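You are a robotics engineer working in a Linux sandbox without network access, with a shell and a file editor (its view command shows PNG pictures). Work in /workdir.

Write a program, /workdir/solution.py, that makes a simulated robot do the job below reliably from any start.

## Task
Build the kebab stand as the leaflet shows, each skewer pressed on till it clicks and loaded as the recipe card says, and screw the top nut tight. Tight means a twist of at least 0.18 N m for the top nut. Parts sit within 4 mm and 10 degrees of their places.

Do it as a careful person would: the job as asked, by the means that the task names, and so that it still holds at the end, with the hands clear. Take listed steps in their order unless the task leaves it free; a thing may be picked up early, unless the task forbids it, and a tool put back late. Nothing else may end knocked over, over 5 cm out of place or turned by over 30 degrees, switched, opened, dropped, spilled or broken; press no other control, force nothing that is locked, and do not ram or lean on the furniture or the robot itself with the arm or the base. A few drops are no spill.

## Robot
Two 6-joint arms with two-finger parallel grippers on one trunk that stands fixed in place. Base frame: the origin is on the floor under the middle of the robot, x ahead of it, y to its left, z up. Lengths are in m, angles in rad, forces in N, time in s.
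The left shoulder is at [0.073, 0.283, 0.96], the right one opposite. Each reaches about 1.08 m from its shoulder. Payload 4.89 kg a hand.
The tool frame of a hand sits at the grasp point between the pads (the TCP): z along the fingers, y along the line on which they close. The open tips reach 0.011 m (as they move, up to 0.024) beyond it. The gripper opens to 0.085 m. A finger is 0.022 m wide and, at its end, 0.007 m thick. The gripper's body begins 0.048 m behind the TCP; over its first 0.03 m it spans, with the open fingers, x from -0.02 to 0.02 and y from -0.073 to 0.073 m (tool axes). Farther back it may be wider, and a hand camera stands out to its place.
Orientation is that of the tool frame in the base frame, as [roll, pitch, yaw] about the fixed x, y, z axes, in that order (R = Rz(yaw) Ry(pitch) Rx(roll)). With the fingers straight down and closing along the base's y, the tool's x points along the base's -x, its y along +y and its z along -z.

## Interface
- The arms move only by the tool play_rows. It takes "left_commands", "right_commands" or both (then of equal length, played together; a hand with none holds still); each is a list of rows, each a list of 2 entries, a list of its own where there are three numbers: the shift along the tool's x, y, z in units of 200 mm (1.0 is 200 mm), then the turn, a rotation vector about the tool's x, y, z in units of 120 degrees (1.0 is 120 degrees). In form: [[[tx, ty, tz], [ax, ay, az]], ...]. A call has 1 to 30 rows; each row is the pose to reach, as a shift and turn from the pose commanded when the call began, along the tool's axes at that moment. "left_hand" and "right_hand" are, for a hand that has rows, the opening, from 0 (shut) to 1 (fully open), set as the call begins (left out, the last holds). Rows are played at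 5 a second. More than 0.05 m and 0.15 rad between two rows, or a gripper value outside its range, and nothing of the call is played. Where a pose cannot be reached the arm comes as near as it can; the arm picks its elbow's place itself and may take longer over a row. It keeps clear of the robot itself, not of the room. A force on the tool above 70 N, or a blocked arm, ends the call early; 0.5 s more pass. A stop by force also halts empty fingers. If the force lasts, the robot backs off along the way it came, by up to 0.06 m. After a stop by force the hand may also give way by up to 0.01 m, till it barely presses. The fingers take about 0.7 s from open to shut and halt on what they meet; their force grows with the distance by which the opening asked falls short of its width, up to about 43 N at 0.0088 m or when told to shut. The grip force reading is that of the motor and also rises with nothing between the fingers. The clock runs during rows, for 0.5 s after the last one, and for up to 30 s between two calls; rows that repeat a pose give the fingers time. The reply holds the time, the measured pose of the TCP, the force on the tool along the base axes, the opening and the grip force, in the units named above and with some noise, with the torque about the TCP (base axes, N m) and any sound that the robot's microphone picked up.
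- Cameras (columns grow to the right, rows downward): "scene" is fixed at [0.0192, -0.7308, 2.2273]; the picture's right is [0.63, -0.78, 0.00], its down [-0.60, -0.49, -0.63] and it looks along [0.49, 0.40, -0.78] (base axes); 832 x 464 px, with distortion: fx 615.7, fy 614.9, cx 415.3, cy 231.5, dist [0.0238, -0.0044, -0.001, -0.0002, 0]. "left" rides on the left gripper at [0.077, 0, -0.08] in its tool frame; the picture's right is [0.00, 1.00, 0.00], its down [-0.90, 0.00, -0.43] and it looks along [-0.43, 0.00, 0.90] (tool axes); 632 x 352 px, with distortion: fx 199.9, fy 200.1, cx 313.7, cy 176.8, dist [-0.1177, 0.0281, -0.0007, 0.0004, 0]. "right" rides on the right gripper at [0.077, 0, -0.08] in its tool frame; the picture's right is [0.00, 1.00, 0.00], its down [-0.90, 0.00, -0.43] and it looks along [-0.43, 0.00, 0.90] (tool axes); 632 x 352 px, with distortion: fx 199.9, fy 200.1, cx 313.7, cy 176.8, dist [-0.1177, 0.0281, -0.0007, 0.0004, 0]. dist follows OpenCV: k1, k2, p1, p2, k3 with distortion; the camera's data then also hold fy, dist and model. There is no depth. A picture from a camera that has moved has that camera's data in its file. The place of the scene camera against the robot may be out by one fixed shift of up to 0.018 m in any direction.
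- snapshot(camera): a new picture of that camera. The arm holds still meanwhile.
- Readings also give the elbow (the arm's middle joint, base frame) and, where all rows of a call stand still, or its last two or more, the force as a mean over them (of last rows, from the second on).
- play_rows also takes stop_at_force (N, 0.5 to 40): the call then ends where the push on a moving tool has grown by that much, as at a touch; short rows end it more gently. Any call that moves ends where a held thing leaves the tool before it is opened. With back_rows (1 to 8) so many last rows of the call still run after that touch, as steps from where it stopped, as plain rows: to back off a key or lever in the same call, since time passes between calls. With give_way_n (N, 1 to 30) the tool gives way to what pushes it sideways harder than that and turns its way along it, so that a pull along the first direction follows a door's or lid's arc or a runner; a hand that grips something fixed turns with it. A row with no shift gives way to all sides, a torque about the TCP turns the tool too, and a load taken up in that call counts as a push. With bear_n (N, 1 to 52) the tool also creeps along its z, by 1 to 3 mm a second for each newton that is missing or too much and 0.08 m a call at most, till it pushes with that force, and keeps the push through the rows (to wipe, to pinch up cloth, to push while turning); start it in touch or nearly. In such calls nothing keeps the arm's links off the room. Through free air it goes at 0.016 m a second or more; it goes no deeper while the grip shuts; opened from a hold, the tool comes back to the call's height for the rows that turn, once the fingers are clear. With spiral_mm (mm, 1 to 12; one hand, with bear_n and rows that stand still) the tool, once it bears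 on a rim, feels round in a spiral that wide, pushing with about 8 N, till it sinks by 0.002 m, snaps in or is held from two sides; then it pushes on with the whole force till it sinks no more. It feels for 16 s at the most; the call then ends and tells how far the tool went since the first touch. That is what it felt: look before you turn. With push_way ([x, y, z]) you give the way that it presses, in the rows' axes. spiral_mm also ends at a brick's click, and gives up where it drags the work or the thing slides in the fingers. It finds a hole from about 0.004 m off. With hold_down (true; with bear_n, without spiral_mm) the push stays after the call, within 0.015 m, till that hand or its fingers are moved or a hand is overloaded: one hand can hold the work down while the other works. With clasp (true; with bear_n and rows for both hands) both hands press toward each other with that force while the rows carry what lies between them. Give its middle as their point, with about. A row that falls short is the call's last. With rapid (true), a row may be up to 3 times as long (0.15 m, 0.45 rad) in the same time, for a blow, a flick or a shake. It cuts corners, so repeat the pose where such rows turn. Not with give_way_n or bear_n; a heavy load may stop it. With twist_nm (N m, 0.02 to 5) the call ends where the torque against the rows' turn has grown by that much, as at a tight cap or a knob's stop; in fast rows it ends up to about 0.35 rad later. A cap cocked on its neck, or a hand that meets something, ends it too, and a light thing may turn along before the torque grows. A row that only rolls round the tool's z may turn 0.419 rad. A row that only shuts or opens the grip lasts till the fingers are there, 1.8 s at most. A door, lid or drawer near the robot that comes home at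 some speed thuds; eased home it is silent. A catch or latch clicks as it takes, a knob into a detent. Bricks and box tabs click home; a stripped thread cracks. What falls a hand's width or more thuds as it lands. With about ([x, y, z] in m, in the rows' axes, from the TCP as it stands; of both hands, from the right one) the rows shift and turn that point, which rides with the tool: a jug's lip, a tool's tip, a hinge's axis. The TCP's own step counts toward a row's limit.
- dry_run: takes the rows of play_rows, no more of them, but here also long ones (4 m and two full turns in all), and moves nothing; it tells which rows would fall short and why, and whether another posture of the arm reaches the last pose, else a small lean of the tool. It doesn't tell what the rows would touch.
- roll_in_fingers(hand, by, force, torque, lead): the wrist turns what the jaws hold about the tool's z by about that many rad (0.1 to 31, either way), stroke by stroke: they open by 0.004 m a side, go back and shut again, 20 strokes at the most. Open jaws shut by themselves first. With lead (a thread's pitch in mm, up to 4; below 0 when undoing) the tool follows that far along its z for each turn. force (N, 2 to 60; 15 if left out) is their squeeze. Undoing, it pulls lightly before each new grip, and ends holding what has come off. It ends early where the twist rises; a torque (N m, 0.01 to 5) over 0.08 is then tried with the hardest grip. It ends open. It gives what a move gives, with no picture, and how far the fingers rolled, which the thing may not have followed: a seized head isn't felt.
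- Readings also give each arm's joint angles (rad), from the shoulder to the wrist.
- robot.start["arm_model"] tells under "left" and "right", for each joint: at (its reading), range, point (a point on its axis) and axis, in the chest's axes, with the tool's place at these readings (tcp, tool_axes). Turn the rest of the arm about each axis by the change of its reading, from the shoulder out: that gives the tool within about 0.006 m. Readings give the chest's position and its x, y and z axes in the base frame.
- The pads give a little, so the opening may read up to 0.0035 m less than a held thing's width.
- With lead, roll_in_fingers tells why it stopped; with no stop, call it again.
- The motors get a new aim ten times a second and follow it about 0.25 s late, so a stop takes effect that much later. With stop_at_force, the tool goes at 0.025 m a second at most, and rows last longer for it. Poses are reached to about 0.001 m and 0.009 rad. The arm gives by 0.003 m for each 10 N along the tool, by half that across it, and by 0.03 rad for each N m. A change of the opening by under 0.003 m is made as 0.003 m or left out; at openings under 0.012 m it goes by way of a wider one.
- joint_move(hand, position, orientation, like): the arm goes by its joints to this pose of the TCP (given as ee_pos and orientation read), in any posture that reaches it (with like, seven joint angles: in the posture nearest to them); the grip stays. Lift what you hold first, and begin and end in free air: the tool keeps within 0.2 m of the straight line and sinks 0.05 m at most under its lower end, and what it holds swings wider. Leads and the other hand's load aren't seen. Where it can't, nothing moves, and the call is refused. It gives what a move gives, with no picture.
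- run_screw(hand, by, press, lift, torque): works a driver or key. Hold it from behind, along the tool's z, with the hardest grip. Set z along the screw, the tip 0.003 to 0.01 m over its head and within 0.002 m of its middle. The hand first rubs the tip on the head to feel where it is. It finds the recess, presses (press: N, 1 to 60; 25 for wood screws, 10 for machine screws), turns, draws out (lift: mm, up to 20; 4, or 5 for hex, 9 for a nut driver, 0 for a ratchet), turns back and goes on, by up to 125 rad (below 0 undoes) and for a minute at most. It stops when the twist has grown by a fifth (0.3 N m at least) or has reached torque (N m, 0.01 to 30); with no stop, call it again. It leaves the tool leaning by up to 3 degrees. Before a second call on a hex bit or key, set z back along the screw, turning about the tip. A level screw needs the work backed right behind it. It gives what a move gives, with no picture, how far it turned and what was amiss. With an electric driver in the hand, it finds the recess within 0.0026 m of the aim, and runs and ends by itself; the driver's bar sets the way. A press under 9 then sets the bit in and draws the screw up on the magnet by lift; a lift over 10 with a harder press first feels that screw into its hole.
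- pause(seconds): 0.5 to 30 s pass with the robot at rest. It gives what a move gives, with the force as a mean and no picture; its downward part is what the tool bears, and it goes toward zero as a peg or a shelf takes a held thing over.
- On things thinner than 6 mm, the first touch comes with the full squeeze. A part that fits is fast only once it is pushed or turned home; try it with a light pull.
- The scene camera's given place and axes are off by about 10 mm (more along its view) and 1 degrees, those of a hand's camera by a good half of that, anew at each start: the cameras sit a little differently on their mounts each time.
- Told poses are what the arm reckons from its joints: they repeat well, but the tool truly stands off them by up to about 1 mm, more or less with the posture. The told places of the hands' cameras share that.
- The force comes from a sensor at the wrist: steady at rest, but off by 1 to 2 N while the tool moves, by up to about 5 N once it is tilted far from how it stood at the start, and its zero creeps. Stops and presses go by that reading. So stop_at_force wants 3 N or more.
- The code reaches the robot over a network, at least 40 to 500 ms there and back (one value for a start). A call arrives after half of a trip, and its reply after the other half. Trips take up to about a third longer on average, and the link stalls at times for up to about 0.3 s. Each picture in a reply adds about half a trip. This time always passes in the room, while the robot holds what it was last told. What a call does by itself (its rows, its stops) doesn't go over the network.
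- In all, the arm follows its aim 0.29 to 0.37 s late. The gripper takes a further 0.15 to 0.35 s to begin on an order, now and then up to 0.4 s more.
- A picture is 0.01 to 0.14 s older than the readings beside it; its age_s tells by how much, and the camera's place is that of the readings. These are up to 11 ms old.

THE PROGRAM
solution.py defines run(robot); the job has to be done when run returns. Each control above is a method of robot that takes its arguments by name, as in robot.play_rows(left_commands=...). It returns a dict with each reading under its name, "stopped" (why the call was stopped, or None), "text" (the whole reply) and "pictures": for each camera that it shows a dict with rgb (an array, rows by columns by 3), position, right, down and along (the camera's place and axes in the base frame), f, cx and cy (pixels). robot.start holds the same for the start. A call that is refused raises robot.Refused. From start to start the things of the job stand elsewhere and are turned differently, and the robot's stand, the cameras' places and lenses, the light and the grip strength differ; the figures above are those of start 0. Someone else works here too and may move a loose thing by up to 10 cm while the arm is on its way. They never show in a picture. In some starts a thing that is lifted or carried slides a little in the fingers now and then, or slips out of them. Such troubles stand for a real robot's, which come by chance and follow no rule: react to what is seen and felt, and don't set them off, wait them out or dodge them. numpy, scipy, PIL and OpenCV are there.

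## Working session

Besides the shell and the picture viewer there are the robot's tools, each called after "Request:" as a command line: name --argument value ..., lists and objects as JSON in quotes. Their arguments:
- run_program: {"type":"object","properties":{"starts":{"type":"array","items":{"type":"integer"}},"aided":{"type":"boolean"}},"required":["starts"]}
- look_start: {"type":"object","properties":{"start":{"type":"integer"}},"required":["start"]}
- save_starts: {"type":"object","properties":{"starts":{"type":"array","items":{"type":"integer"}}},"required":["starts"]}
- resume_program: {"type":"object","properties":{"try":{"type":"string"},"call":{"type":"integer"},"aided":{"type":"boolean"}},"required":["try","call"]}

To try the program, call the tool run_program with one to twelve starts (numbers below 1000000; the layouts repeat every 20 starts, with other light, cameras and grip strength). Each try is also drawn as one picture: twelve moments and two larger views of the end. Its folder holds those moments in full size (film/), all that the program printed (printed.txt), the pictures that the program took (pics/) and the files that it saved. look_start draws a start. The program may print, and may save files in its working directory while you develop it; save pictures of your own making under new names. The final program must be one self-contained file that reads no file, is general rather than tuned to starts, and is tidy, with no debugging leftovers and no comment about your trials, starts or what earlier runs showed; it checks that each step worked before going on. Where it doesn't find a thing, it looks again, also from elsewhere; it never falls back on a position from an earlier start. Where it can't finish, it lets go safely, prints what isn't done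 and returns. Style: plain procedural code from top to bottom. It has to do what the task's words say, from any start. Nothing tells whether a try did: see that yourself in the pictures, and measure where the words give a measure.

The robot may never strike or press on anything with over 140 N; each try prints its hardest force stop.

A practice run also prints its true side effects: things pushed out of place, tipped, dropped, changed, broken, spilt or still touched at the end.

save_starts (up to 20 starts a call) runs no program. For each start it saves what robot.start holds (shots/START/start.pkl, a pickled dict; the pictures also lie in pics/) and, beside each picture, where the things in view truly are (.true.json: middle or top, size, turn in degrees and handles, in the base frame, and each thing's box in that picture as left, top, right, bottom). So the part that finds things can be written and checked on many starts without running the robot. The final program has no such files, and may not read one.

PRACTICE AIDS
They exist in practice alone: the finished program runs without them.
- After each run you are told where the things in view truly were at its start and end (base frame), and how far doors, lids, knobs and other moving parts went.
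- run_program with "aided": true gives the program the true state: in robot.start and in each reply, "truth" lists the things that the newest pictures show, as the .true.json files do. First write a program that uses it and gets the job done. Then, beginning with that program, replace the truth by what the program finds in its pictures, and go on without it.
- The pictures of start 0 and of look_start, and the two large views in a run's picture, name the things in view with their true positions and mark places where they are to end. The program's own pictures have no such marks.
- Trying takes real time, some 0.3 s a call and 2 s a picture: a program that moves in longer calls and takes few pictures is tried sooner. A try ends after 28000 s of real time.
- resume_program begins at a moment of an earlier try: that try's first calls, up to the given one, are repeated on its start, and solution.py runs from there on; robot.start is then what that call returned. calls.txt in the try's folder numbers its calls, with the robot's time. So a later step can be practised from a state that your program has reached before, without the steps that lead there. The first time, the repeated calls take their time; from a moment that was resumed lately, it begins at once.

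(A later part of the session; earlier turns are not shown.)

Request:
run_program --starts '[2004,2005,2007,2008,2009,2010,2011,2012,2013,2015,2016,2003]' --aided false

```text
start 2004: the program ran to its end; ended at 1345 s after 653 calls; force stops 0; side effects: none; picture: runs/055_start2004/film.png
truly, at the start (base frame, m): kebab stand middle [0.777, -0.019, 0.826], turned -5.0 degrees; corn wheel middle [0.57, 0.02, 0.753], turned 116.0 degrees; onion round middle [0.785, 0.489, 0.748], turned 90.0 degrees; courgette round middle [0.855, 0.277, 0.757], turned -109.0 degrees; tomato chunk middle [0.763, 0.272, 0.759], turned 111.0 degrees; courgette round middle [0.724, 0.188, 0.757], turned -115.0 degrees; tomato chunk middle [0.953, 0.19, 0.751], turned -134.0 degrees; corn wheel middle [0.6, 0.352, 0.761], turned -100.0 degrees; onion round middle [0.574, 0.214, 0.756], turned -91.0 degrees; onion round middle [0.602, 0.273, 0.756], turned 94.0 degrees; courgette round middle [0.753, 0.372, 0.757], turned 98.0 degrees; tomato chunk middle [0.963, 0.365, 0.751], turned -35.0 degrees; corn wheel middle [0.706, 0.491, 0.753], turned -111.0 degrees; three-armed holder middle [0.797, -0.211, 0.749], turned 111.0 degrees; butter cup middle [0.868, -0.357, 0.751], turned -49.0 degrees; upright skewer middle [0.608, -0.182, 0.811], turned -67.0 degrees
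truly, at the end (base frame, m): kebab stand middle [0.776, -0.019, 0.826], turned -5.0 degrees; corn wheel middle [0.752, 0.036, 0.839], turned 117.0 degrees; onion round middle [0.753, 0.035, 0.777], turned 91.0 degrees; courgette round middle [0.752, 0.035, 0.795], turned -107.0 degrees; tomato chunk middle [0.752, 0.036, 0.815], turned 111.0 degrees; courgette round middle [0.699, -0.038, 0.821], turned -114.0 degrees; tomato chunk middle [0.699, -0.039, 0.841], turned -133.0 degrees; corn wheel middle [0.789, -0.046, 0.822], turned -97.0 degrees; onion round middle [0.789, -0.046, 0.844], turned -96.0 degrees; onion round middle [0.701, -0.038, 0.803], turned 92.0 degrees; courgette round middle [0.789, -0.047, 0.778], turned 99.0 degrees; tomato chunk middle [0.788, -0.045, 0.798], turned -35.0 degrees; corn wheel middle [0.698, -0.039, 0.781], turned -115.0 degrees; three-armed holder middle [0.735, -0.022, 0.869], turned 115.0 degrees; butter cup middle [0.747, -0.016, 0.889], turned -49.0 degrees; upright skewer middle [0.789, -0.046, 0.816], turned -68.0 degrees
Trouble: the onion is no longer where it was.

start 2005: the program ran to its end; ended at 1823 s after 816 calls; force stops 0; side effects: none; picture: runs/055_start2005/film.png
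truly, at the start (base frame, m): kebab stand middle [0.84, -0.05, 0.826], turned -90.0 degrees; corn wheel middle [0.851, 0.111, 0.757], turned -7.0 degrees; onion round middle [0.982, -0.03, 0.748], turned -92.0 degrees; courgette round middle [1.03, 0.152, 0.749], turned 87.0 degrees; tomato chunk middle [0.935, 0.153, 0.759], turned 71.0 degrees; courgette round middle [0.694, 0.354, 0.757], turned 56.0 degrees; tomato chunk middle [0.795, 0.391, 0.759], turned 76.0 degrees; corn wheel middle [0.685, 0.263, 0.76], turned 87.0 degrees; onion round middle [0.681, 0.06, 0.748], turned 88.0 degrees; onion round middle [0.874, 0.36, 0.756], turned -43.0 degrees; courgette round middle [0.871, 0.225, 0.757], turned 123.0 degrees; tomato chunk middle [0.703, 0.139, 0.759], turned -36.0 degrees; corn wheel middle [0.991, 0.473, 0.753], turned 92.0 degrees; three-armed holder middle [0.851, -0.274, 0.749], turned 104.0 degrees; butter cup middle [0.809, -0.444, 0.751], turned -95.0 degrees; upright skewer middle [0.715, -0.233, 0.811], turned -91.0 degrees
truly, at the end (base frame, m): kebab stand middle [0.84, -0.048, 0.826], turned -92.0 degrees; corn wheel middle [0.814, -0.063, 0.822], turned -10.0 degrees; onion round middle [0.814, -0.063, 0.844], turned -78.0 degrees; courgette round middle [0.818, 0.029, 0.821], turned 50.0 degrees; tomato chunk middle [0.817, 0.028, 0.841], turned 68.0 degrees; courgette round middle [0.813, -0.062, 0.778], turned 58.0 degrees; tomato chunk middle [0.812, -0.062, 0.798], turned 75.0 degrees; corn wheel middle [0.893, -0.021, 0.839], turned 84.0 degrees; onion round middle [0.893, -0.021, 0.777], turned 87.0 degrees; onion round middle [0.816, 0.029, 0.803], turned -50.0 degrees; courgette round middle [0.892, -0.02, 0.795], turned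 121.0 degrees; tomato chunk middle [0.892, -0.02, 0.815], turned -39.0 degrees; corn wheel middle [0.816, 0.029, 0.781], turned 49.0 degrees; three-armed holder middle [0.835, -0.03, 0.869], turned 148.0 degrees; butter cup middle [0.841, -0.018, 0.889], turned -98.0 degrees; upright skewer middle [0.814, -0.062, 0.816], turned -94.0 degrees
Trouble: the onion slipped out of the right hand.
Trouble: the nut does not go on.

start 2007: the program ran to its end; ended at 1276 s after 606 calls; force stops 0; side effects: none; picture: runs/055_start2007/film.png
truly, at the start (base frame, m): kebab stand middle [0.734, -0.204, 0.826], turned -88.0 degrees; corn wheel middle [0.941, -0.12, 0.753], turned 162.0 degrees; onion round middle [0.789, 0.212, 0.756], turned -102.0 degrees; courgette round middle [0.9, 0.289, 0.749], turned -171.0 degrees; tomato chunk middle [0.884, 0.009, 0.759], turned 4.0 degrees; courgette round middle [0.778, 0.112, 0.757], turned 51.0 degrees; tomato chunk middle [0.96, 0.089, 0.751], turned -96.0 degrees; corn wheel middle [0.589, -0.06, 0.753], turned -87.0 degrees; onion round middle [0.906, 0.203, 0.753], turned -167.0 degrees; onion round middle [0.663, 0.22, 0.756], turned 64.0 degrees; courgette round middle [0.579, 0.114, 0.754], turned 50.0 degrees; tomato chunk middle [0.684, 0.327, 0.751], turned 99.0 degrees; corn wheel middle [0.668, 0.108, 0.761], turned 48.0 degrees; three-armed holder middle [0.764, -0.422, 0.749], turned 8.0 degrees; butter cup middle [0.675, -0.563, 0.751], turned -141.0 degrees; upright skewer middle [0.652, -0.371, 0.811], turned -86.0 degrees
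truly, at the end (base frame, m): kebab stand middle [0.734, -0.203, 0.826], turned -88.0 degrees; corn wheel middle [0.785, -0.173, 0.839], turned 164.0 degrees; onion round middle [0.707, -0.129, 0.803], turned -101.0 degrees; courgette round middle [0.785, -0.172, 0.795], turned -167.0 degrees; tomato chunk middle [0.785, -0.173, 0.815], turned 4.0 degrees; courgette round middle [0.71, -0.22, 0.778], turned 53.0 degrees; tomato chunk middle [0.706, -0.129, 0.841], turned -95.0 degrees; corn wheel middle [0.707, -0.129, 0.781], turned -89.0 degrees; onion round middle [0.709, -0.22, 0.844], turned -166.0 degrees; onion round middle [0.786, -0.172, 0.777], turned 62.0 degrees; courgette round middle [0.707, -0.129, 0.821], turned 47.0 degrees; tomato chunk middle [0.708, -0.219, 0.798], turned 100.0 degrees; corn wheel middle [0.709, -0.22, 0.822], turned 48.0 degrees; three-armed holder middle [0.727, -0.163, 0.869], turned 32.0 degrees; butter cup middle [0.734, -0.175, 0.889], turned -141.0 degrees; upright skewer middle [0.709, -0.22, 0.816], turned -86.0 degrees

start 2008: the program ran to its end; ended at 1243 s after 586 calls; force stops 0; side effects: none; picture: runs/055_start2008/film.png
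truly, at the start (base frame, m): kebab stand middle [0.698, -0.158, 0.826], turned -4.0 degrees; corn wheel middle [0.879, -0.096, 0.753], turned 124.0 degrees; onion round middle [0.703, 0.08, 0.756], turned -43.0 degrees; courgette round middle [0.811, -0.018, 0.749], turned -179.0 degrees; tomato chunk middle [0.912, -0.179, 0.751], turned -164.0 degrees; courgette round middle [0.593, 0.342, 0.749], turned -109.0 degrees; tomato chunk middle [0.824, 0.341, 0.751], turned 158.0 degrees; corn wheel middle [0.88, 0.205, 0.761], turned 143.0 degrees; onion round middle [0.777, 0.092, 0.756], turned 99.0 degrees; onion round middle [0.772, 0.184, 0.756], turned -156.0 degrees; courgette round middle [0.95, 0.343, 0.749], turned -109.0 degrees; tomato chunk middle [0.847, 0.07, 0.759], turned -72.0 degrees; corn wheel middle [0.742, -0.013, 0.753], turned 108.0 degrees; three-armed holder middle [0.828, -0.344, 0.749], turned -43.0 degrees; butter cup middle [0.622, -0.539, 0.751], turned -62.0 degrees; upright skewer middle [0.653, -0.32, 0.811], turned -110.0 degrees
truly, at the end (base frame, m): kebab stand middle [0.699, -0.16, 0.826], turned -4.0 degrees; corn wheel middle [0.623, -0.181, 0.781], turned 125.0 degrees; onion round middle [0.673, -0.106, 0.777], turned -41.0 degrees; courgette round middle [0.712, -0.187, 0.778], turned 180.0 degrees; tomato chunk middle [0.712, -0.186, 0.798], turned -164.0 degrees; courgette round middle [0.623, -0.181, 0.821], turned -107.0 degrees; tomato chunk middle [0.674, -0.107, 0.815], turned 158.0 degrees; corn wheel middle [0.712, -0.188, 0.822], turned 143.0 degrees; onion round middle [0.623, -0.181, 0.803], turned 86.0 degrees; onion round middle [0.713, -0.187, 0.844], turned -157.0 degrees; courgette round middle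 [0.673, -0.107, 0.795], turned -106.0 degrees; tomato chunk middle [0.623, -0.182, 0.841], turned -73.0 degrees; corn wheel middle [0.673, -0.106, 0.839], turned 108.0 degrees; three-armed holder middle [0.671, -0.145, 0.869], turned -4.0 degrees; butter cup middle [0.669, -0.158, 0.889], turned -49.0 degrees; upright skewer middle [0.712, -0.187, 0.816], turned -110.0 degrees

start 2009: the program ran to its end; ended at 1553 s after 705 calls; force stops 0; side effects: none; picture: runs/055_start2009/film.png
truly, at the start (base frame, m): kebab stand middle [0.74, -0.15, 0.826], turned -90.0 degrees; corn wheel middle [0.595, -0.183, 0.753], turned 10.0 degrees; onion round middle [0.888, -0.102, 0.748], turned -93.0 degrees; courgette round middle [0.874, 0.075, 0.757], turned 136.0 degrees; tomato chunk middle [0.823, 0.351, 0.751], turned 126.0 degrees; courgette round middle [0.788, 0.193, 0.757], turned 83.0 degrees; tomato chunk middle [0.609, -0.024, 0.751], turned -65.0 degrees; corn wheel middle [0.579, 0.219, 0.758], turned -6.0 degrees; onion round middle [0.696, 0.363, 0.748], turned -169.0 degrees; onion round middle [0.916, 0.34, 0.748], turned 104.0 degrees; courgette round middle [0.621, 0.108, 0.757], turned -98.0 degrees; tomato chunk middle [0.888, -0.019, 0.751], turned -45.0 degrees; corn wheel middle [0.585, 0.297, 0.759], turned 104.0 degrees; three-armed holder middle [0.59, -0.571, 0.749], turned 158.0 degrees; butter cup middle [0.738, -0.433, 0.751], turned -161.0 degrees; upright skewer middle [0.605, -0.345, 0.811], turned -96.0 degrees
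truly, at the end (base frame, m): kebab stand middle [0.741, -0.15, 0.826], turned -90.0 degrees; corn wheel middle [0.716, -0.077, 0.781], turned 9.0 degrees; onion round middle [0.794, -0.121, 0.777], turned -93.0 degrees; courgette round middle [0.716, -0.076, 0.821], turned 133.0 degrees; tomato chunk middle [0.713, -0.166, 0.798], turned 126.0 degrees; courgette round middle [0.793, -0.12, 0.795], turned 80.0 degrees; tomato chunk middle [0.792, -0.12, 0.815], turned -64.0 degrees; corn wheel middle [0.794, -0.122, 0.839], turned -7.0 degrees; onion round middle [0.716, -0.076, 0.803], turned -169.0 degrees; onion round middle [0.714, -0.166, 0.844], turned 103.0 degrees; courgette round middle [0.714, -0.166, 0.778], turned -100.0 degrees; tomato chunk middle [0.716, -0.075, 0.841], turned -76.0 degrees; corn wheel middle [0.715, -0.166, 0.822], turned 103.0 degrees; three-armed holder middle [0.735, -0.133, 0.869], turned 150.0 degrees; butter cup middle [0.741, -0.121, 0.889], turned -162.0 degrees; upright skewer middle [0.715, -0.166, 0.816], turned -96.0 degrees
Trouble: the courgette slipped out of the left hand.

start 2010: the program ran to its end; ended at 1586 s after 676 calls; force stops 0; side effects: none; picture: runs/055_start2010/film.png
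truly, at the start (base frame, m): kebab stand middle [0.79, -0.05, 0.826], turned -90.0 degrees; corn wheel middle [0.669, 0.131, 0.761], turned 28.0 degrees; onion round middle [0.929, 0.048, 0.748], turned 144.0 degrees; courgette round middle [0.97, 0.274, 0.749], turned -19.0 degrees; tomato chunk middle [0.883, 0.496, 0.751], turned 77.0 degrees; courgette round middle [0.868, 0.345, 0.757], turned -114.0 degrees; tomato chunk middle [0.82, 0.182, 0.759], turned 13.0 degrees; corn wheel middle [0.634, 0.029, 0.753], turned 21.0 degrees; onion round middle [0.742, 0.28, 0.756], turned 89.0 degrees; onion round middle [0.693, 0.398, 0.753], turned 10.0 degrees; courgette round middle [0.801, 0.111, 0.755], turned 19.0 degrees; tomato chunk middle [0.804, 0.432, 0.751], turned -27.0 degrees; corn wheel middle [0.665, 0.253, 0.761], turned -164.0 degrees; three-armed holder middle [0.852, -0.36, 0.749], turned -25.0 degrees; butter cup middle [0.779, -0.532, 0.751], turned -178.0 degrees; upright skewer middle [0.692, -0.215, 0.811], turned -85.0 degrees
truly, at the end (base frame, m): kebab stand middle [0.791, -0.049, 0.826], turned -91.0 degrees; corn wheel middle [0.765, -0.064, 0.822], turned 28.0 degrees; onion round middle [0.765, 0.025, 0.803], turned 134.0 degrees; courgette round middle [0.842, -0.02, 0.795], turned -16.0 degrees; tomato chunk middle [0.765, -0.065, 0.798], turned 78.0 degrees; courgette round middle [0.765, -0.065, 0.778], turned -134.0 degrees; tomato chunk middle [0.765, 0.025, 0.841], turned 12.0 degrees; corn wheel middle [0.844, -0.021, 0.839], turned 21.0 degrees; onion round middle [0.843, -0.019, 0.777], turned 88.0 degrees; onion round middle [0.764, -0.065, 0.844], turned 12.0 degrees; courgette round middle [0.767, 0.026, 0.821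], turned 21.0 degrees; tomato chunk middle [0.842, -0.022, 0.815], turned -26.0 degrees; corn wheel middle [0.765, 0.027, 0.781], turned -163.0 degrees; three-armed holder middle [0.785, -0.009, 0.869], turned 29.0 degrees; butter cup middle [0.791, -0.02, 0.889], turned -179.0 degrees; upright skewer middle [0.764, -0.064, 0.816], turned -85.0 degrees
Trouble: the courgette slipped out of the left hand.

start 2011: the program ran to its end; ended at 1489 s after 783 calls; force stops 0; side effects: none; picture: runs/055_start2011/film.png
truly, at the start (base frame, m): kebab stand middle [0.846, -0.158, 0.826], turned 108.0 degrees; corn wheel middle [0.687, 0.044, 0.761], turned -94.0 degrees; onion round middle [0.857, 0.352, 0.748], turned 170.0 degrees; courgette round middle [1.024, 0.156, 0.749], turned 98.0 degrees; tomato chunk middle [0.987, 0.055, 0.751], turned 167.0 degrees; courgette round middle [0.827, 0.256, 0.757], turned 97.0 degrees; tomato chunk middle [0.633, 0.231, 0.757], turned 170.0 degrees; corn wheel middle [0.655, 0.126, 0.761], turned 149.0 degrees; onion round middle [0.77, 0.129, 0.756], turned 92.0 degrees; onion round middle [0.778, 0.344, 0.748], turned 77.0 degrees; courgette round middle [0.658, -0.052, 0.749], turned 29.0 degrees; tomato chunk middle [0.927, 0.269, 0.759], turned 80.0 degrees; corn wheel middle [0.673, 0.307, 0.758], turned -101.0 degrees; three-armed holder middle [0.821, -0.422, 0.749], turned -161.0 degrees; butter cup middle [0.7, -0.547, 0.751], turned -81.0 degrees; upright skewer middle [0.68, -0.305, 0.811], turned -94.0 degrees
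truly, at the end (base frame, m): kebab stand middle [0.846, -0.159, 0.826], turned 106.0 degrees; corn wheel middle [0.892, -0.224, 0.781], turned -100.0 degrees; onion round middle [0.892, -0.223, 0.803], turned 171.0 degrees; courgette round middle [0.891, -0.223, 0.821], turned 97.0 degrees; tomato chunk middle [0.892, -0.224, 0.841], turned 162.0 degrees; courgette round middle [0.803, -0.202, 0.795], turned 89.0 degrees; tomato chunk middle [0.803, -0.202, 0.815], turned 168.0 degrees; corn wheel middle [0.867, -0.137, 0.822], turned 149.0 degrees; onion round middle [0.804, -0.202, 0.777], turned 94.0 degrees; onion round middle [0.866, -0.137, 0.844], turned 73.0 degrees; corn wheel middle [0.804, -0.201, 0.839], turned -102.0 degrees; three-armed holder middle [0.863, -0.197, 0.869], turned -134.0 degrees; butter cup middle [0.854, -0.187, 0.889], turned -83.0 degrees; upright skewer middle [0.866, -0.137, 0.816], turned -96.0 degrees; upright skewer middle [0.804, -0.201, 0.816], turned -96.0 degrees; upright skewer middle [0.891, -0.223, 0.816], turned -96.0 degrees

start 2012: the program ran to its end; ended at 1487 s after 657 calls; force stops 0; side effects: none; picture: runs/055_start2012/film.png
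truly, at the start (base frame, m): kebab stand middle [0.84, -0.056, 0.826], turned -90.0 degrees; corn wheel middle [0.695, 0.131, 0.761], turned -44.0 degrees; onion round middle [0.817, 0.441, 0.748], turned 16.0 degrees; courgette round middle [0.663, -0.104, 0.749], turned 138.0 degrees; tomato chunk middle [0.925, 0.143, 0.759], turned 75.0 degrees; courgette round middle [0.64, 0.236, 0.757], turned 99.0 degrees; tomato chunk middle [0.982, -0.002, 0.751], turned -90.0 degrees; corn wheel middle [0.714, 0.342, 0.761], turned 91.0 degrees; onion round middle [0.735, 0.225, 0.756], turned -125.0 degrees; onion round middle [0.644, 0.375, 0.756], turned -125.0 degrees; courgette round middle [0.752, 0.461, 0.749], turned -90.0 degrees; tomato chunk middle [0.915, 0.229, 0.759], turned 38.0 degrees; corn wheel middle [0.682, 0.045, 0.753], turned -44.0 degrees; three-armed holder middle [0.709, -0.493, 0.749], turned 126.0 degrees; butter cup middle [0.837, -0.42, 0.751], turned 55.0 degrees; upright skewer middle [0.645, -0.203, 0.811], turned -90.0 degrees
truly, at the end (base frame, m): kebab stand middle [0.841, -0.056, 0.826], turned -91.0 degrees; corn wheel middle [0.894, -0.028, 0.839], turned -45.0 degrees; onion round middle [0.815, -0.072, 0.844], turned 16.0 degrees; courgette round middle [0.815, -0.071, 0.778], turned 136.0 degrees; tomato chunk middle [0.816, 0.019, 0.841], turned 75.0 degrees; courgette round middle [0.817, 0.019, 0.821], turned 98.0 degrees; tomato chunk middle [0.894, -0.028, 0.815], turned -88.0 degrees; corn wheel middle [0.816, 0.02, 0.781], turned 88.0 degrees; onion round middle [0.893, -0.028, 0.777], turned -129.0 degrees; onion round middle [0.816, 0.02, 0.803], turned -126.0 degrees; courgette round middle [0.893, -0.027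, 0.795], turned -94.0 degrees; tomato chunk middle [0.814, -0.07, 0.798], turned 38.0 degrees; corn wheel middle [0.814, -0.071, 0.822], turned -46.0 degrees; three-armed holder middle [0.834, -0.038, 0.869], turned 149.0 degrees; butter cup middle [0.841, -0.027, 0.889], turned 53.0 degrees; upright skewer middle [0.815, -0.071, 0.816], turned -92.0 degrees

start 2013: the program ran to its end; ended at 1488 s after 735 calls; force stops 0; side effects: none; picture: runs/055_start2013/film.png
truly, at the start (base frame, m): kebab stand middle [0.872, -0.156, 0.826], turned 177.0 degrees; corn wheel middle [0.698, 0.113, 0.761], turned -18.0 degrees; onion round middle [0.683, -0.045, 0.748], turned 6.0 degrees; courgette round middle [0.691, -0.197, 0.749], turned -139.0 degrees; tomato chunk middle [0.995, 0.007, 0.756], turned 5.0 degrees; courgette round middle [0.972, 0.252, 0.757], turned -171.0 degrees; tomato chunk middle [0.704, 0.33, 0.751], turned 29.0 degrees; corn wheel middle [0.899, 0.355, 0.753], turned 112.0 degrees; onion round middle [0.798, 0.141, 0.756], turned 4.0 degrees; onion round middle [0.818, 0.235, 0.756], turned 65.0 degrees; courgette round middle [0.904, 0.244, 0.757], turned -120.0 degrees; tomato chunk middle [0.804, 0.054, 0.759], turned 42.0 degrees; corn wheel middle [0.697, 0.227, 0.761], turned 177.0 degrees; three-armed holder middle [0.982, -0.363, 0.749], turned 93.0 degrees; butter cup middle [0.847, -0.466, 0.751], turned 11.0 degrees; upright skewer middle [0.756, -0.384, 0.811], turned -91.0 degrees
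truly, at the end (base frame, m): kebab stand middle [0.872, -0.156, 0.826], turned 175.0 degrees; corn wheel middle [0.948, -0.138, 0.781], turned -19.0 degrees; onion round middle [0.895, -0.211, 0.777], turned 2.0 degrees; courgette round middle [0.858, -0.129, 0.778], turned -142.0 degrees; tomato chunk middle [0.947, -0.138, 0.841], turned 4.0 degrees; courgette round middle [0.948, -0.138, 0.821], turned -171.0 degrees; tomato chunk middle [0.897, -0.211, 0.815], turned 67.0 degrees; corn wheel middle [0.896, -0.212, 0.839], turned 110.0 degrees; onion round middle [0.949, -0.137, 0.803], turned 3.0 degrees; onion round middle [0.857, -0.129, 0.844], turned 131.0 degrees; courgette round middle [0.896, -0.211, 0.795], turned -126.0 degrees; tomato chunk middle [0.857, -0.128, 0.798], turned 39.0 degrees; corn wheel middle [0.858, -0.129, 0.822], turned 174.0 degrees; three-armed holder middle [0.89, -0.152, 0.869], turned 55.0 degrees; butter cup middle [0.9, -0.159, 0.889], turned 9.0 degrees; upright skewer middle [0.858, -0.129, 0.816], turned -93.0 degrees
Trouble: the onion slipped out of the left hand.

start 2015: the program ran to its end; ended at 1785 s after 781 calls; force stops 0; side effects: none; picture: runs/055_start2015/film.png
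truly, at the start (base frame, m): kebab stand middle [0.891, -0.166, 0.826], turned 171.0 degrees; corn wheel middle [0.705, 0.331, 0.753], turned 130.0 degrees; onion round middle [0.81, -0.009, 0.748], turned -54.0 degrees; courgette round middle [0.949, 0.06, 0.757], turned -48.0 degrees; tomato chunk middle [0.878, 0.349, 0.751], turned 91.0 degrees; courgette round middle [0.89, -0.013, 0.749], turned 97.0 degrees; tomato chunk middle [0.685, 0.251, 0.757], turned 15.0 degrees; corn wheel middle [0.705, -0.078, 0.753], turned -41.0 degrees; onion round middle [0.715, 0.016, 0.753], turned -50.0 degrees; onion round middle [0.793, 0.34, 0.748], turned 76.0 degrees; courgette round middle [1.041, 0.265, 0.749], turned -96.0 degrees; tomato chunk middle [1.055, 0.342, 0.751], turned 151.0 degrees; corn wheel middle [0.868, 0.279, 0.761], turned 85.0 degrees; three-armed holder middle [0.864, -0.397, 0.749], turned 116.0 degrees; butter cup middle [0.836, -0.52, 0.751], turned 46.0 degrees; upright skewer middle [0.714, -0.308, 0.811], turned -95.0 degrees
truly, at the end (base frame, m): kebab stand middle [0.89, -0.166, 0.826], turned 170.0 degrees; corn wheel middle [0.878, -0.139, 0.822], turned 130.0 degrees; onion round middle [0.909, -0.223, 0.777], turned -53.0 degrees; courgette round middle [0.909, -0.222, 0.795], turned -3.0 degrees; tomato chunk middle [0.88, -0.137, 0.798], turned 86.0 degrees; courgette round middle [0.878, -0.138, 0.778], turned 98.0 degrees; tomato chunk middle [0.909, -0.224, 0.815], turned 8.0 degrees; corn wheel middle [0.967, -0.154, 0.781], turned -48.0 degrees; onion round middle [0.879, -0.138, 0.844], turned -56.0 degrees; onion round middle [0.967, -0.155, 0.803], turned 74.0 degrees; courgette round middle [0.967, -0.154,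 0.821], turned -103.0 degrees; tomato chunk middle [0.967, -0.154, 0.841], turned 129.0 degrees; corn wheel middle [0.909, -0.223, 0.839], turned 84.0 degrees; three-armed holder middle [0.909, -0.164, 0.869], turned 50.0 degrees; butter cup middle [0.918, -0.171, 0.889], turned 42.0 degrees; upright skewer middle [0.879, -0.138, 0.816], turned -97.0 degrees

start 2016: the program ran to its end; ended at 1618 s after 749 calls; force stops 0; side effects: none; picture: runs/055_start2016/film.png
truly, at the start (base frame, m): kebab stand middle [0.84, 0.0, 0.826], turned -90.0 degrees; corn wheel middle [0.705, 0.185, 0.761], turned -168.0 degrees; onion round middle [0.952, 0.221, 0.756], turned -178.0 degrees; courgette round middle [0.973, -0.079, 0.749], turned -82.0 degrees; tomato chunk middle [0.986, 0.15, 0.751], turned 57.0 degrees; courgette round middle [0.853, 0.489, 0.749], turned 85.0 degrees; tomato chunk middle [0.856, 0.279, 0.759], turned -17.0 degrees; corn wheel middle [0.757, 0.379, 0.761], turned -54.0 degrees; onion round middle [1.04, 0.482, 0.748], turned 85.0 degrees; onion round middle [0.853, 0.365, 0.756], turned 26.0 degrees; courgette round middle [0.728, 0.51, 0.749], turned -64.0 degrees; tomato chunk middle [0.963, 0.373, 0.759], turned 25.0 degrees; corn wheel middle [0.699, 0.043, 0.753], turned -82.0 degrees; three-armed holder middle [0.897, -0.205, 0.749], turned 112.0 degrees; butter cup middle [0.841, -0.43, 0.751], turned 36.0 degrees; upright skewer middle [0.699, -0.168, 0.811], turned -80.0 degrees
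truly, at the end (base frame, m): kebab stand middle [0.909, 0.012, 0.826], turned -90.0 degrees; corn wheel middle [0.882, -0.004, 0.822], turned -168.0 degrees; onion round middle [0.883, -0.002, 0.844], turned 180.0 degrees; courgette round middle [0.882, 0.086, 0.821], turned -57.0 degrees; tomato chunk middle [0.884, 0.087, 0.841], turned 57.0 degrees; courgette round middle [0.961, 0.041, 0.795], turned 58.0 degrees; tomato chunk middle [0.962, 0.042, 0.815], turned -27.0 degrees; corn wheel middle [0.883, 0.087, 0.781], turned -52.0 degrees; onion round middle [0.96, 0.042, 0.777], turned 56.0 degrees; onion round middle [0.884, 0.087, 0.803], turned 22.0 degrees; courgette round middle [0.883, -0.005, 0.778], turned -67.0 degrees; tomato chunk middle [0.884, -0.004, 0.798], turned 16.0 degrees; corn wheel middle [0.961, 0.041, 0.839], turned -81.0 degrees; three-armed holder middle [0.903, 0.03, 0.869], turned 150.0 degrees; butter cup middle [0.909, 0.041, 0.889], turned -3.0 degrees; upright skewer middle [0.883, 0.087, 0.816], turned -81.0 degrees
Trouble: the cup slipped out of the right hand.

start 2003: the program ran to its end; ended at 1380 s after 637 calls; force stops 0; side effects: none; picture: runs/055_start2003/film.png
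truly, at the start (base frame, m): kebab stand middle [0.726, -0.204, 0.826], turned -90.0 degrees; corn wheel middle [0.616, 0.305, 0.753], turned -110.0 degrees; onion round middle [0.573, -0.258, 0.748], turned -6.0 degrees; courgette round middle [0.586, 0.02, 0.756], turned 78.0 degrees; tomato chunk middle [0.868, -0.096, 0.751], turned 24.0 degrees; courgette round middle [0.986, 0.268, 0.749], turned 162.0 degrees; tomato chunk middle [0.638, 0.2, 0.759], turned 31.0 degrees; corn wheel middle [0.755, 0.205, 0.761], turned -24.0 degrees; onion round middle [0.773, 0.088, 0.756], turned -83.0 degrees; onion round middle [0.842, -0.008, 0.756], turned -4.0 degrees; courgette round middle [0.879, 0.196, 0.757], turned -164.0 degrees; tomato chunk middle [0.838, 0.307, 0.751], turned -161.0 degrees; corn wheel middle [0.597, 0.125, 0.761], turned 49.0 degrees; three-armed holder middle [0.754, -0.413, 0.749], turned 84.0 degrees; butter cup middle [0.87, -0.626, 0.751], turned -136.0 degrees; upright skewer middle [0.651, -0.409, 0.811], turned -88.0 degrees
truly, at the end (base frame, m): kebab stand middle [0.726, -0.205, 0.826], turned -90.0 degrees; corn wheel middle [0.7, -0.221, 0.822], turned -111.0 degrees; onion round middle [0.778, -0.174, 0.777], turned -6.0 degrees; courgette round middle [0.702, -0.13, 0.821], turned 78.0 degrees; tomato chunk middle [0.701, -0.221, 0.798], turned 23.0 degrees; courgette round middle [0.779, -0.174, 0.795], turned 159.0 degrees; tomato chunk middle [0.778, -0.176, 0.815], turned 31.0 degrees; corn wheel middle [0.779, -0.176, 0.839], turned 74.0 degrees; onion round middle [0.701, -0.13, 0.803], turned -83.0 degrees; onion round middle [0.7, -0.22, 0.844], turned -5.0 degrees; courgette round middle [0.7, -0.22, 0.778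], turned -168.0 degrees; tomato chunk middle [0.7, -0.13, 0.841], turned -160.0 degrees; corn wheel middle [0.7, -0.13, 0.781], turned 45.0 degrees; three-armed holder middle [0.719, -0.187, 0.869], turned 150.0 degrees; butter cup middle [0.726, -0.176, 0.889], turned -136.0 degrees; upright skewer middle [0.7, -0.22, 0.816], turned -88.0 degrees
```

```bash
cd /workdir; wc -l solution.py; ls -d runs/055_* ; md5sum solution.py; cat build.sh
```

```text
1846 solution.py
runs/055_start2003
runs/055_start2004
runs/055_start2005
runs/055_start2007
runs/055_start2008
runs/055_start2009
runs/055_start2010
runs/055_start2011
runs/055_start2012
runs/055_start2013
runs/055_start2015
runs/055_start2016
b342fb6c474788da1c24d82a21dd7f5e  solution.py
#!/bin/bash
# usage: build.sh [dev [extra.py]]
cd /workdir; cat src/[a-y]_*.py > solution.py
if [ "$1" = dev ]; then cat dev/tail.py >> solution.py; [ -n "$2" ] && cat dev/$2 >> solution.py; fi
python3 -c "import ast;ast.parse(open('/workdir/solution.py').read())" && wc -l solution.py
```

```bash
cd /workdir/runs/055_start2011; ls | head -20; ls film | head -20; ls pics | wc -l; ls pics | tail -8; cat printed.txt; tail -n 12 calls.txt | cut -c1-400
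```

```text
calls.txt
film
film.png
pics
printed.txt
solution.py
00_0s.png
01_46s.png
02_120s.png
03_174s.png
04_243s.png
05_342s.png
06_529s.png
07_728s.png
08_903s.png
09_1060s.png
10_1304s.png
11_1489s.png
282
714_right.json
714_right.png
725_right.json
725_right.png
730_right.json
730_right.png
734_right.json
734_right.png
772 1461.6 s play_rows
773 1462.9 s play_rows
774 1465.0 s play_rows
775 1466.3 s play_rows
776 1469.0 s play_rows
777 1471.2 s play_rows
778 1472.6 s play_rows
779 1474.5 s play_rows
780 1480.8 s play_rows
781 1482.5 s play_rows
782 1484.1 s play_rows
783 1488.6 s play_rows
```

View /workdir/runs/055_start2011/film.png

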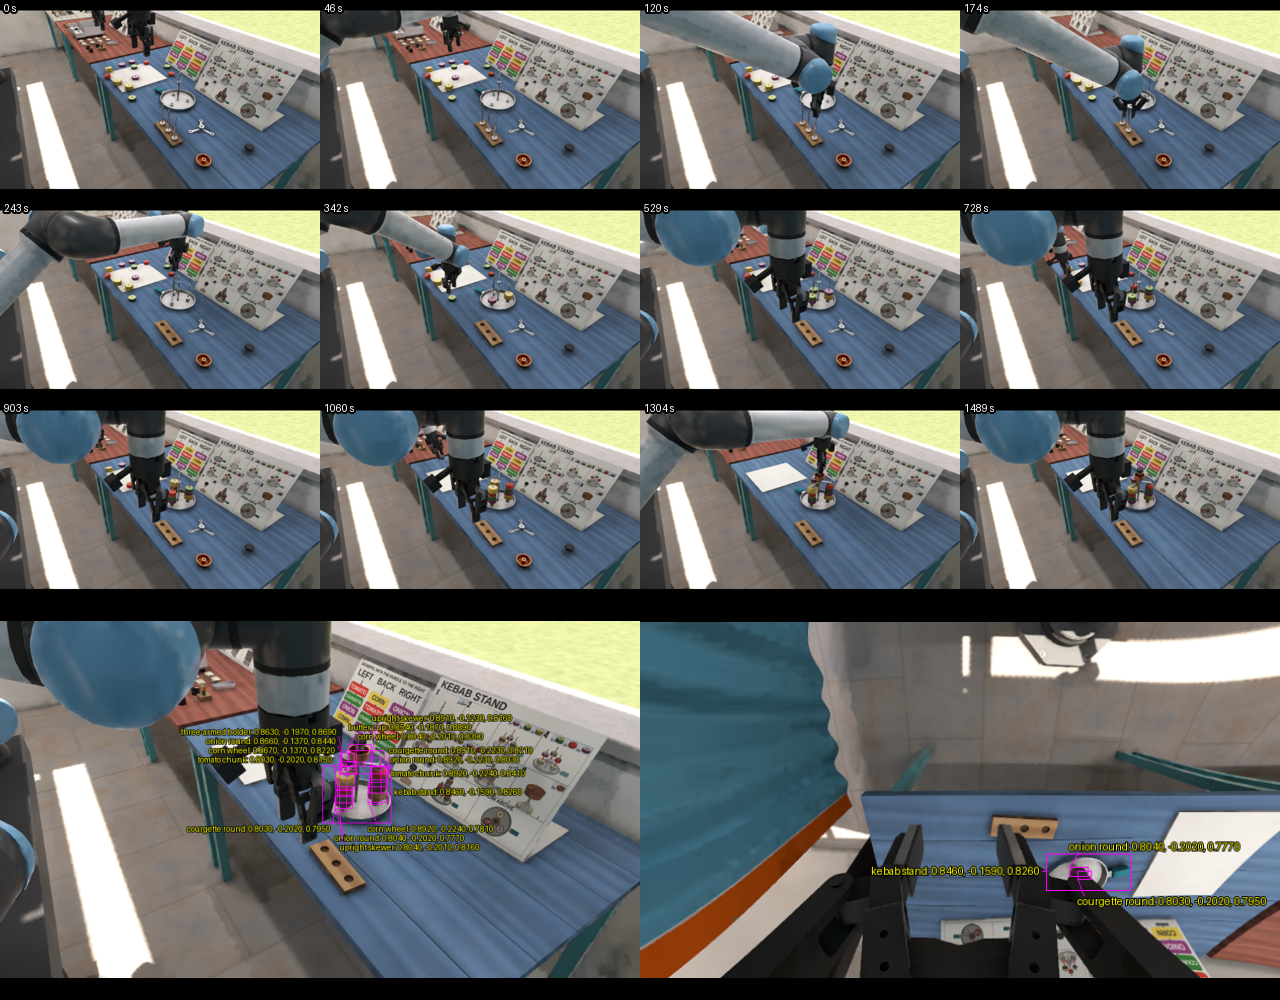

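```bash
cd /workdir/runs/055_start2011; ls pics | grep png | tail -32 | tr '\n' ' '; cat > /tmp/mont.py <<'E'
import sys,cv2,numpy as np
fs=sys.argv[2:]
ims=[]
for f in fs:
    im=cv2.imread(f); im=cv2.resize(im,(632,352)); cv2.putText(im,f.split('/')[-1],(5,15),0,0.5,(0,255,255),1); ims.append(im)
while len(ims)%3: ims.append(np.zeros_like(ims[0]))
cv2.imwrite(sys.argv[1],np.vstack([np.hstack(ims[i:i+3]) for i in range(0,len(ims),3)]))
E
python3 /tmp/mont.py /tmp/m.png $(ls pics/*.png | tail -24 | head -12)
```

```text
562_left.png 564_left.png 572_right.png 592_right.png 594_right.png 596_right.png 598_right.png 599_right.png 601_right.png 603_right.png 605_right.png 608_right.png 612_right.png 617_left.png 622_left.png 636_right.png 641_right.png 645_right.png 651_right.png 656_left.png 661_left.png 666_left.png 674_left.png 680_right.png 685_right.png 690_right.png 704_right.png 710_right.png 714_right.png 725_right.png 730_right.png 734_right.png 
```

View /tmp/m.png

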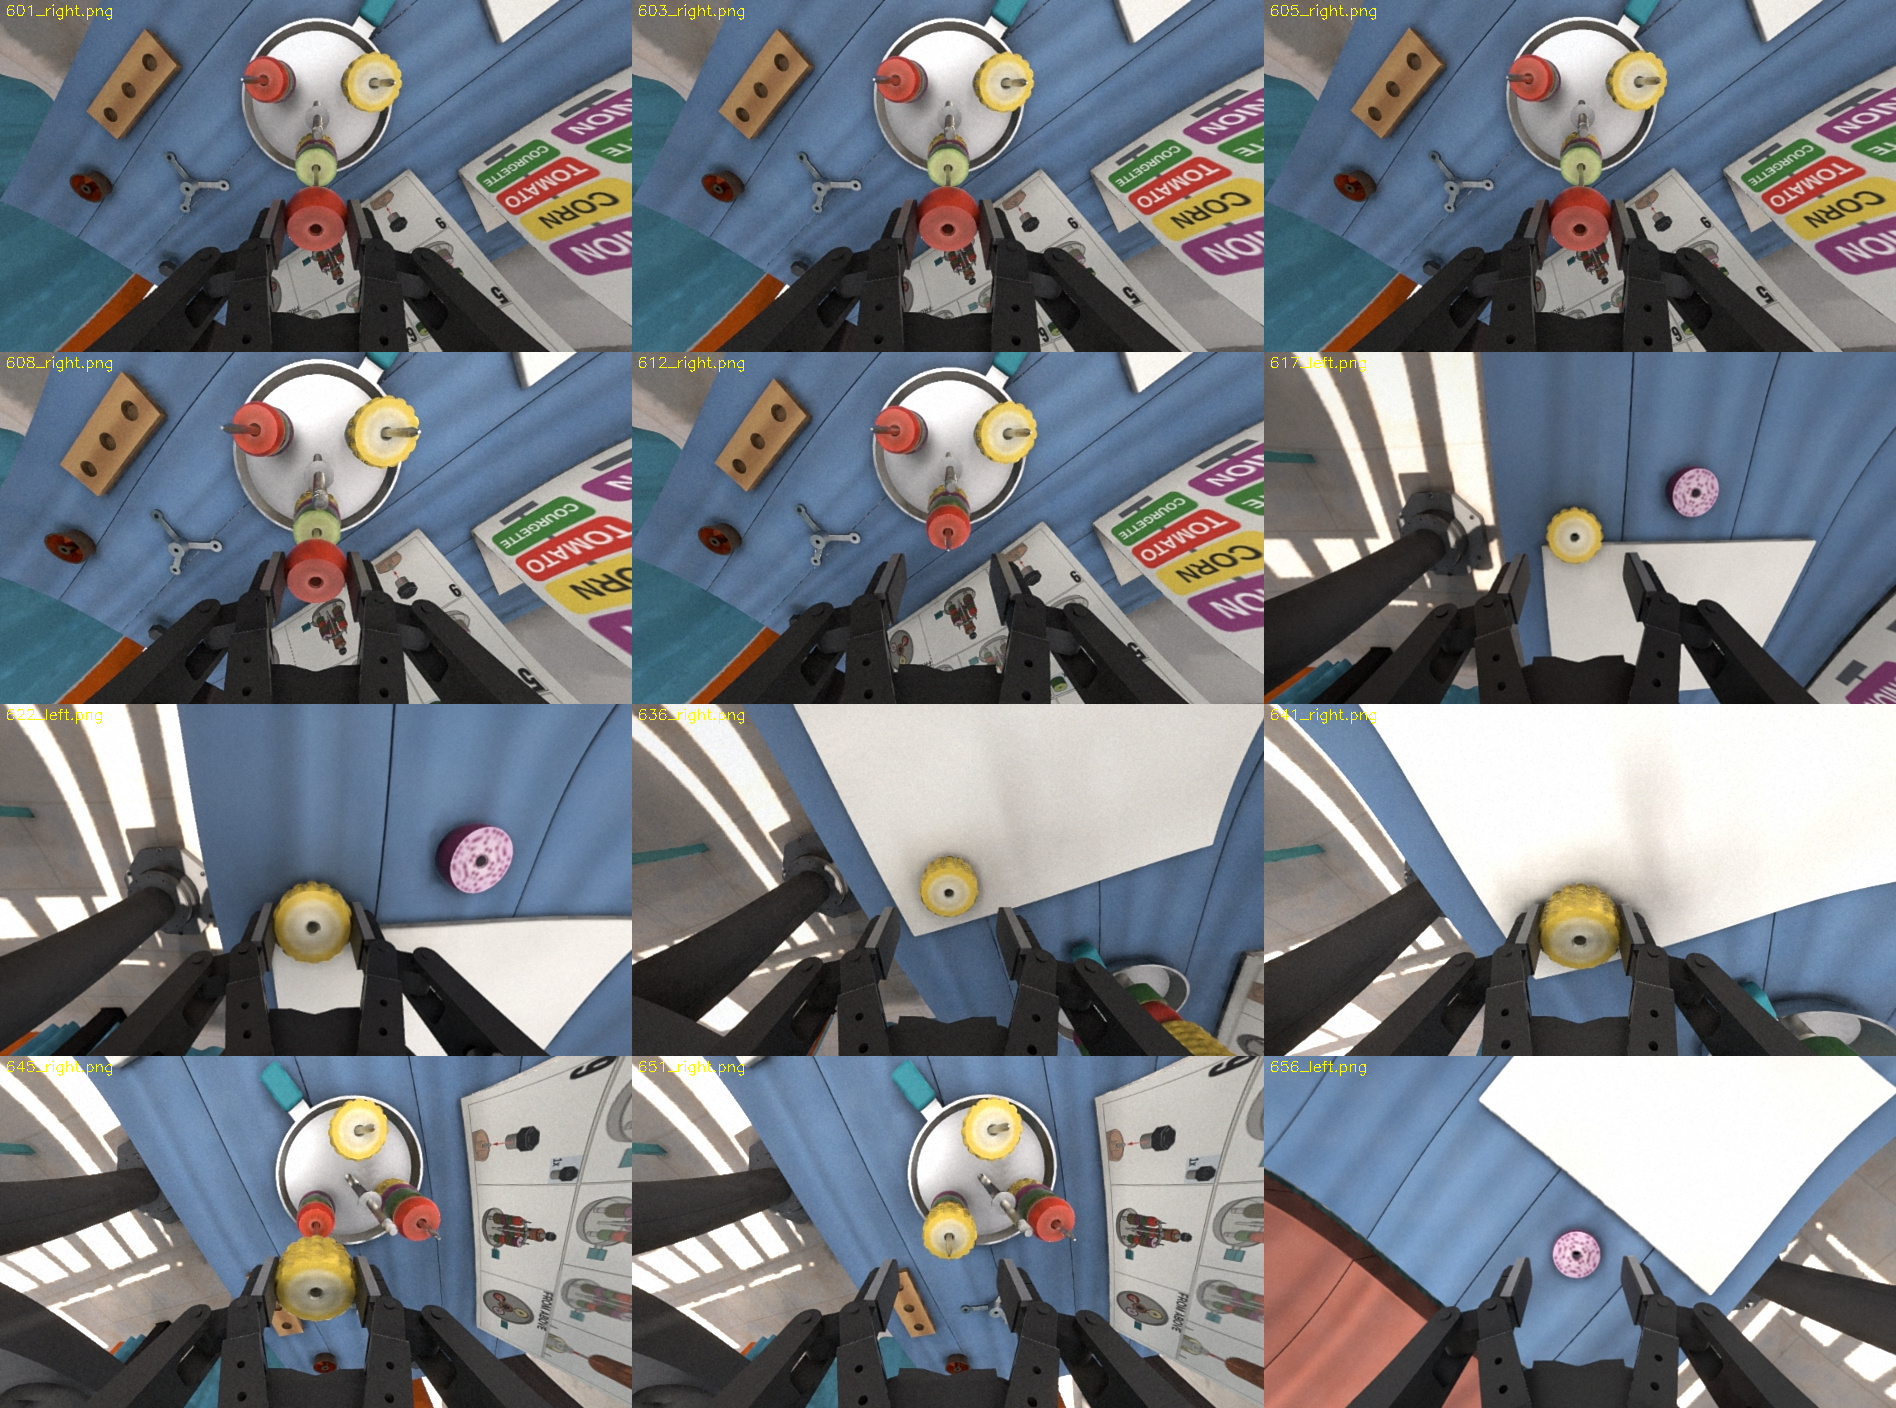

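View /workdir/runs/055_start2016/film.png

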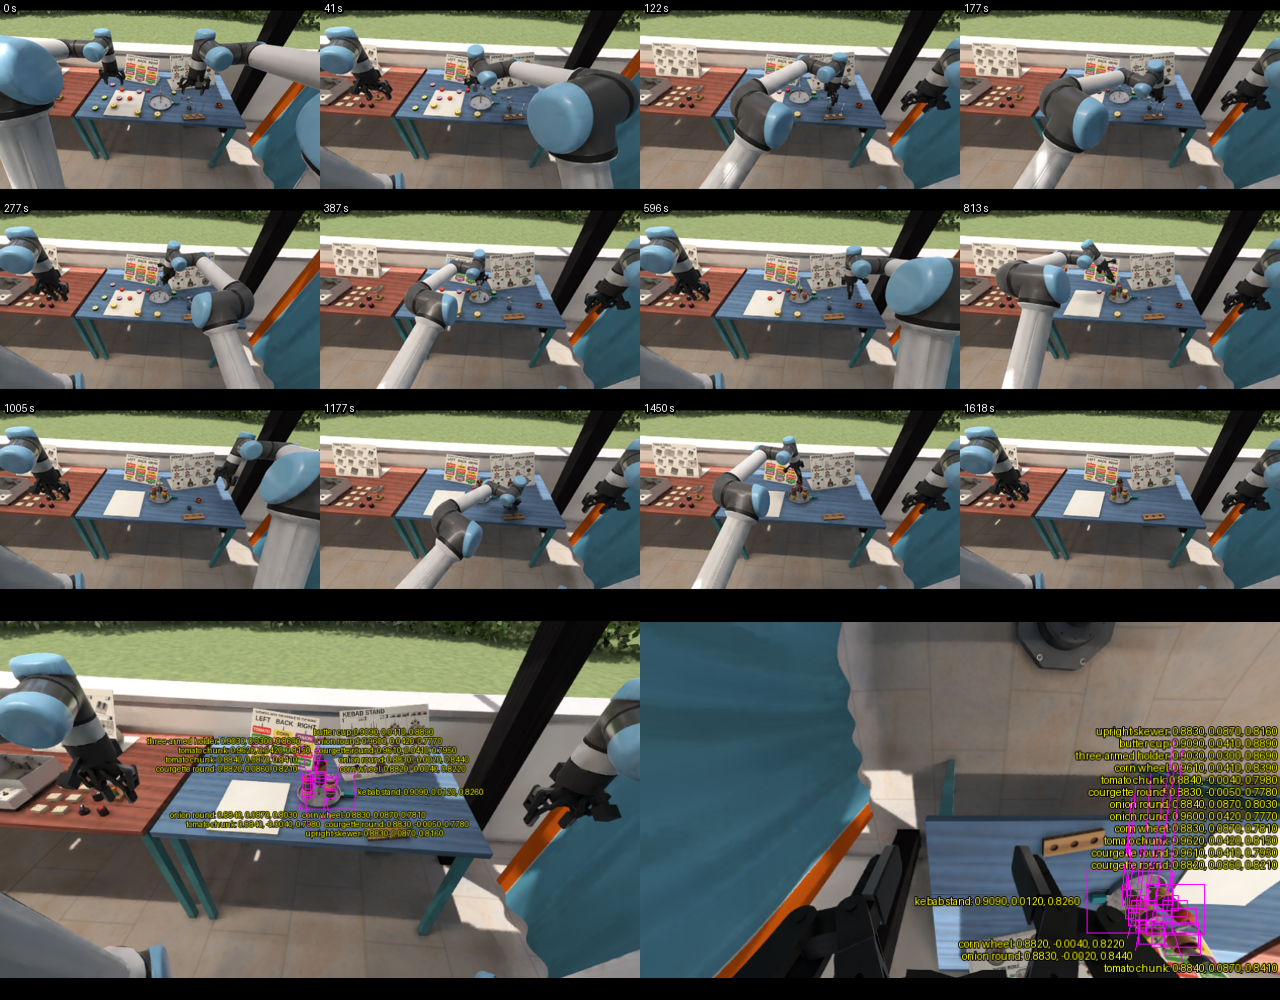

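```bash
cd /workdir/runs/055_start2016; cat printed.txt; ls pics | grep png | head -24 | tr '\n' ' '; head -30 calls.txt
```

```text
Trouble: the cup slipped out of the right hand.
000_left.png 000_right.png 000_scene.png 006_right.png 009_right.png 012_right.png 015_right.png 017_right.png 020_right.png 022_right.png 025_right.png 027_right.png 030_right.png 032_right.png 039_left.png 042_left.png 044_left.png 047_left.png 049_left.png 052_left.png 054_left.png 058_left.png 062_left.png 068_left.png 1 3.4 s play_rows
2 7.5 s play_rows
3 8.6 s play_rows
4 11.4 s play_rows
5 11.6 s snapshot
6 16.6 s play_rows
7 16.7 s snapshot
8 21.7 s play_rows
9 21.9 s snapshot
10 26.9 s play_rows
11 27.0 s snapshot
12 30.4 s play_rows
13 30.6 s snapshot
14 34.5 s play_rows
15 34.7 s snapshot
16 38.5 s play_rows
17 38.6 s snapshot
18 41.4 s play_rows
19 41.6 s snapshot
20 46.0 s play_rows
21 46.1 s snapshot
22 50.1 s play_rows
23 50.3 s snapshot
24 53.9 s play_rows
25 54.0 s snapshot
26 55.2 s play_rows
27 59.9 s play_rows
28 64.5 s play_rows
29 67.4 s play_rows
30 67.6 s snapshot
```

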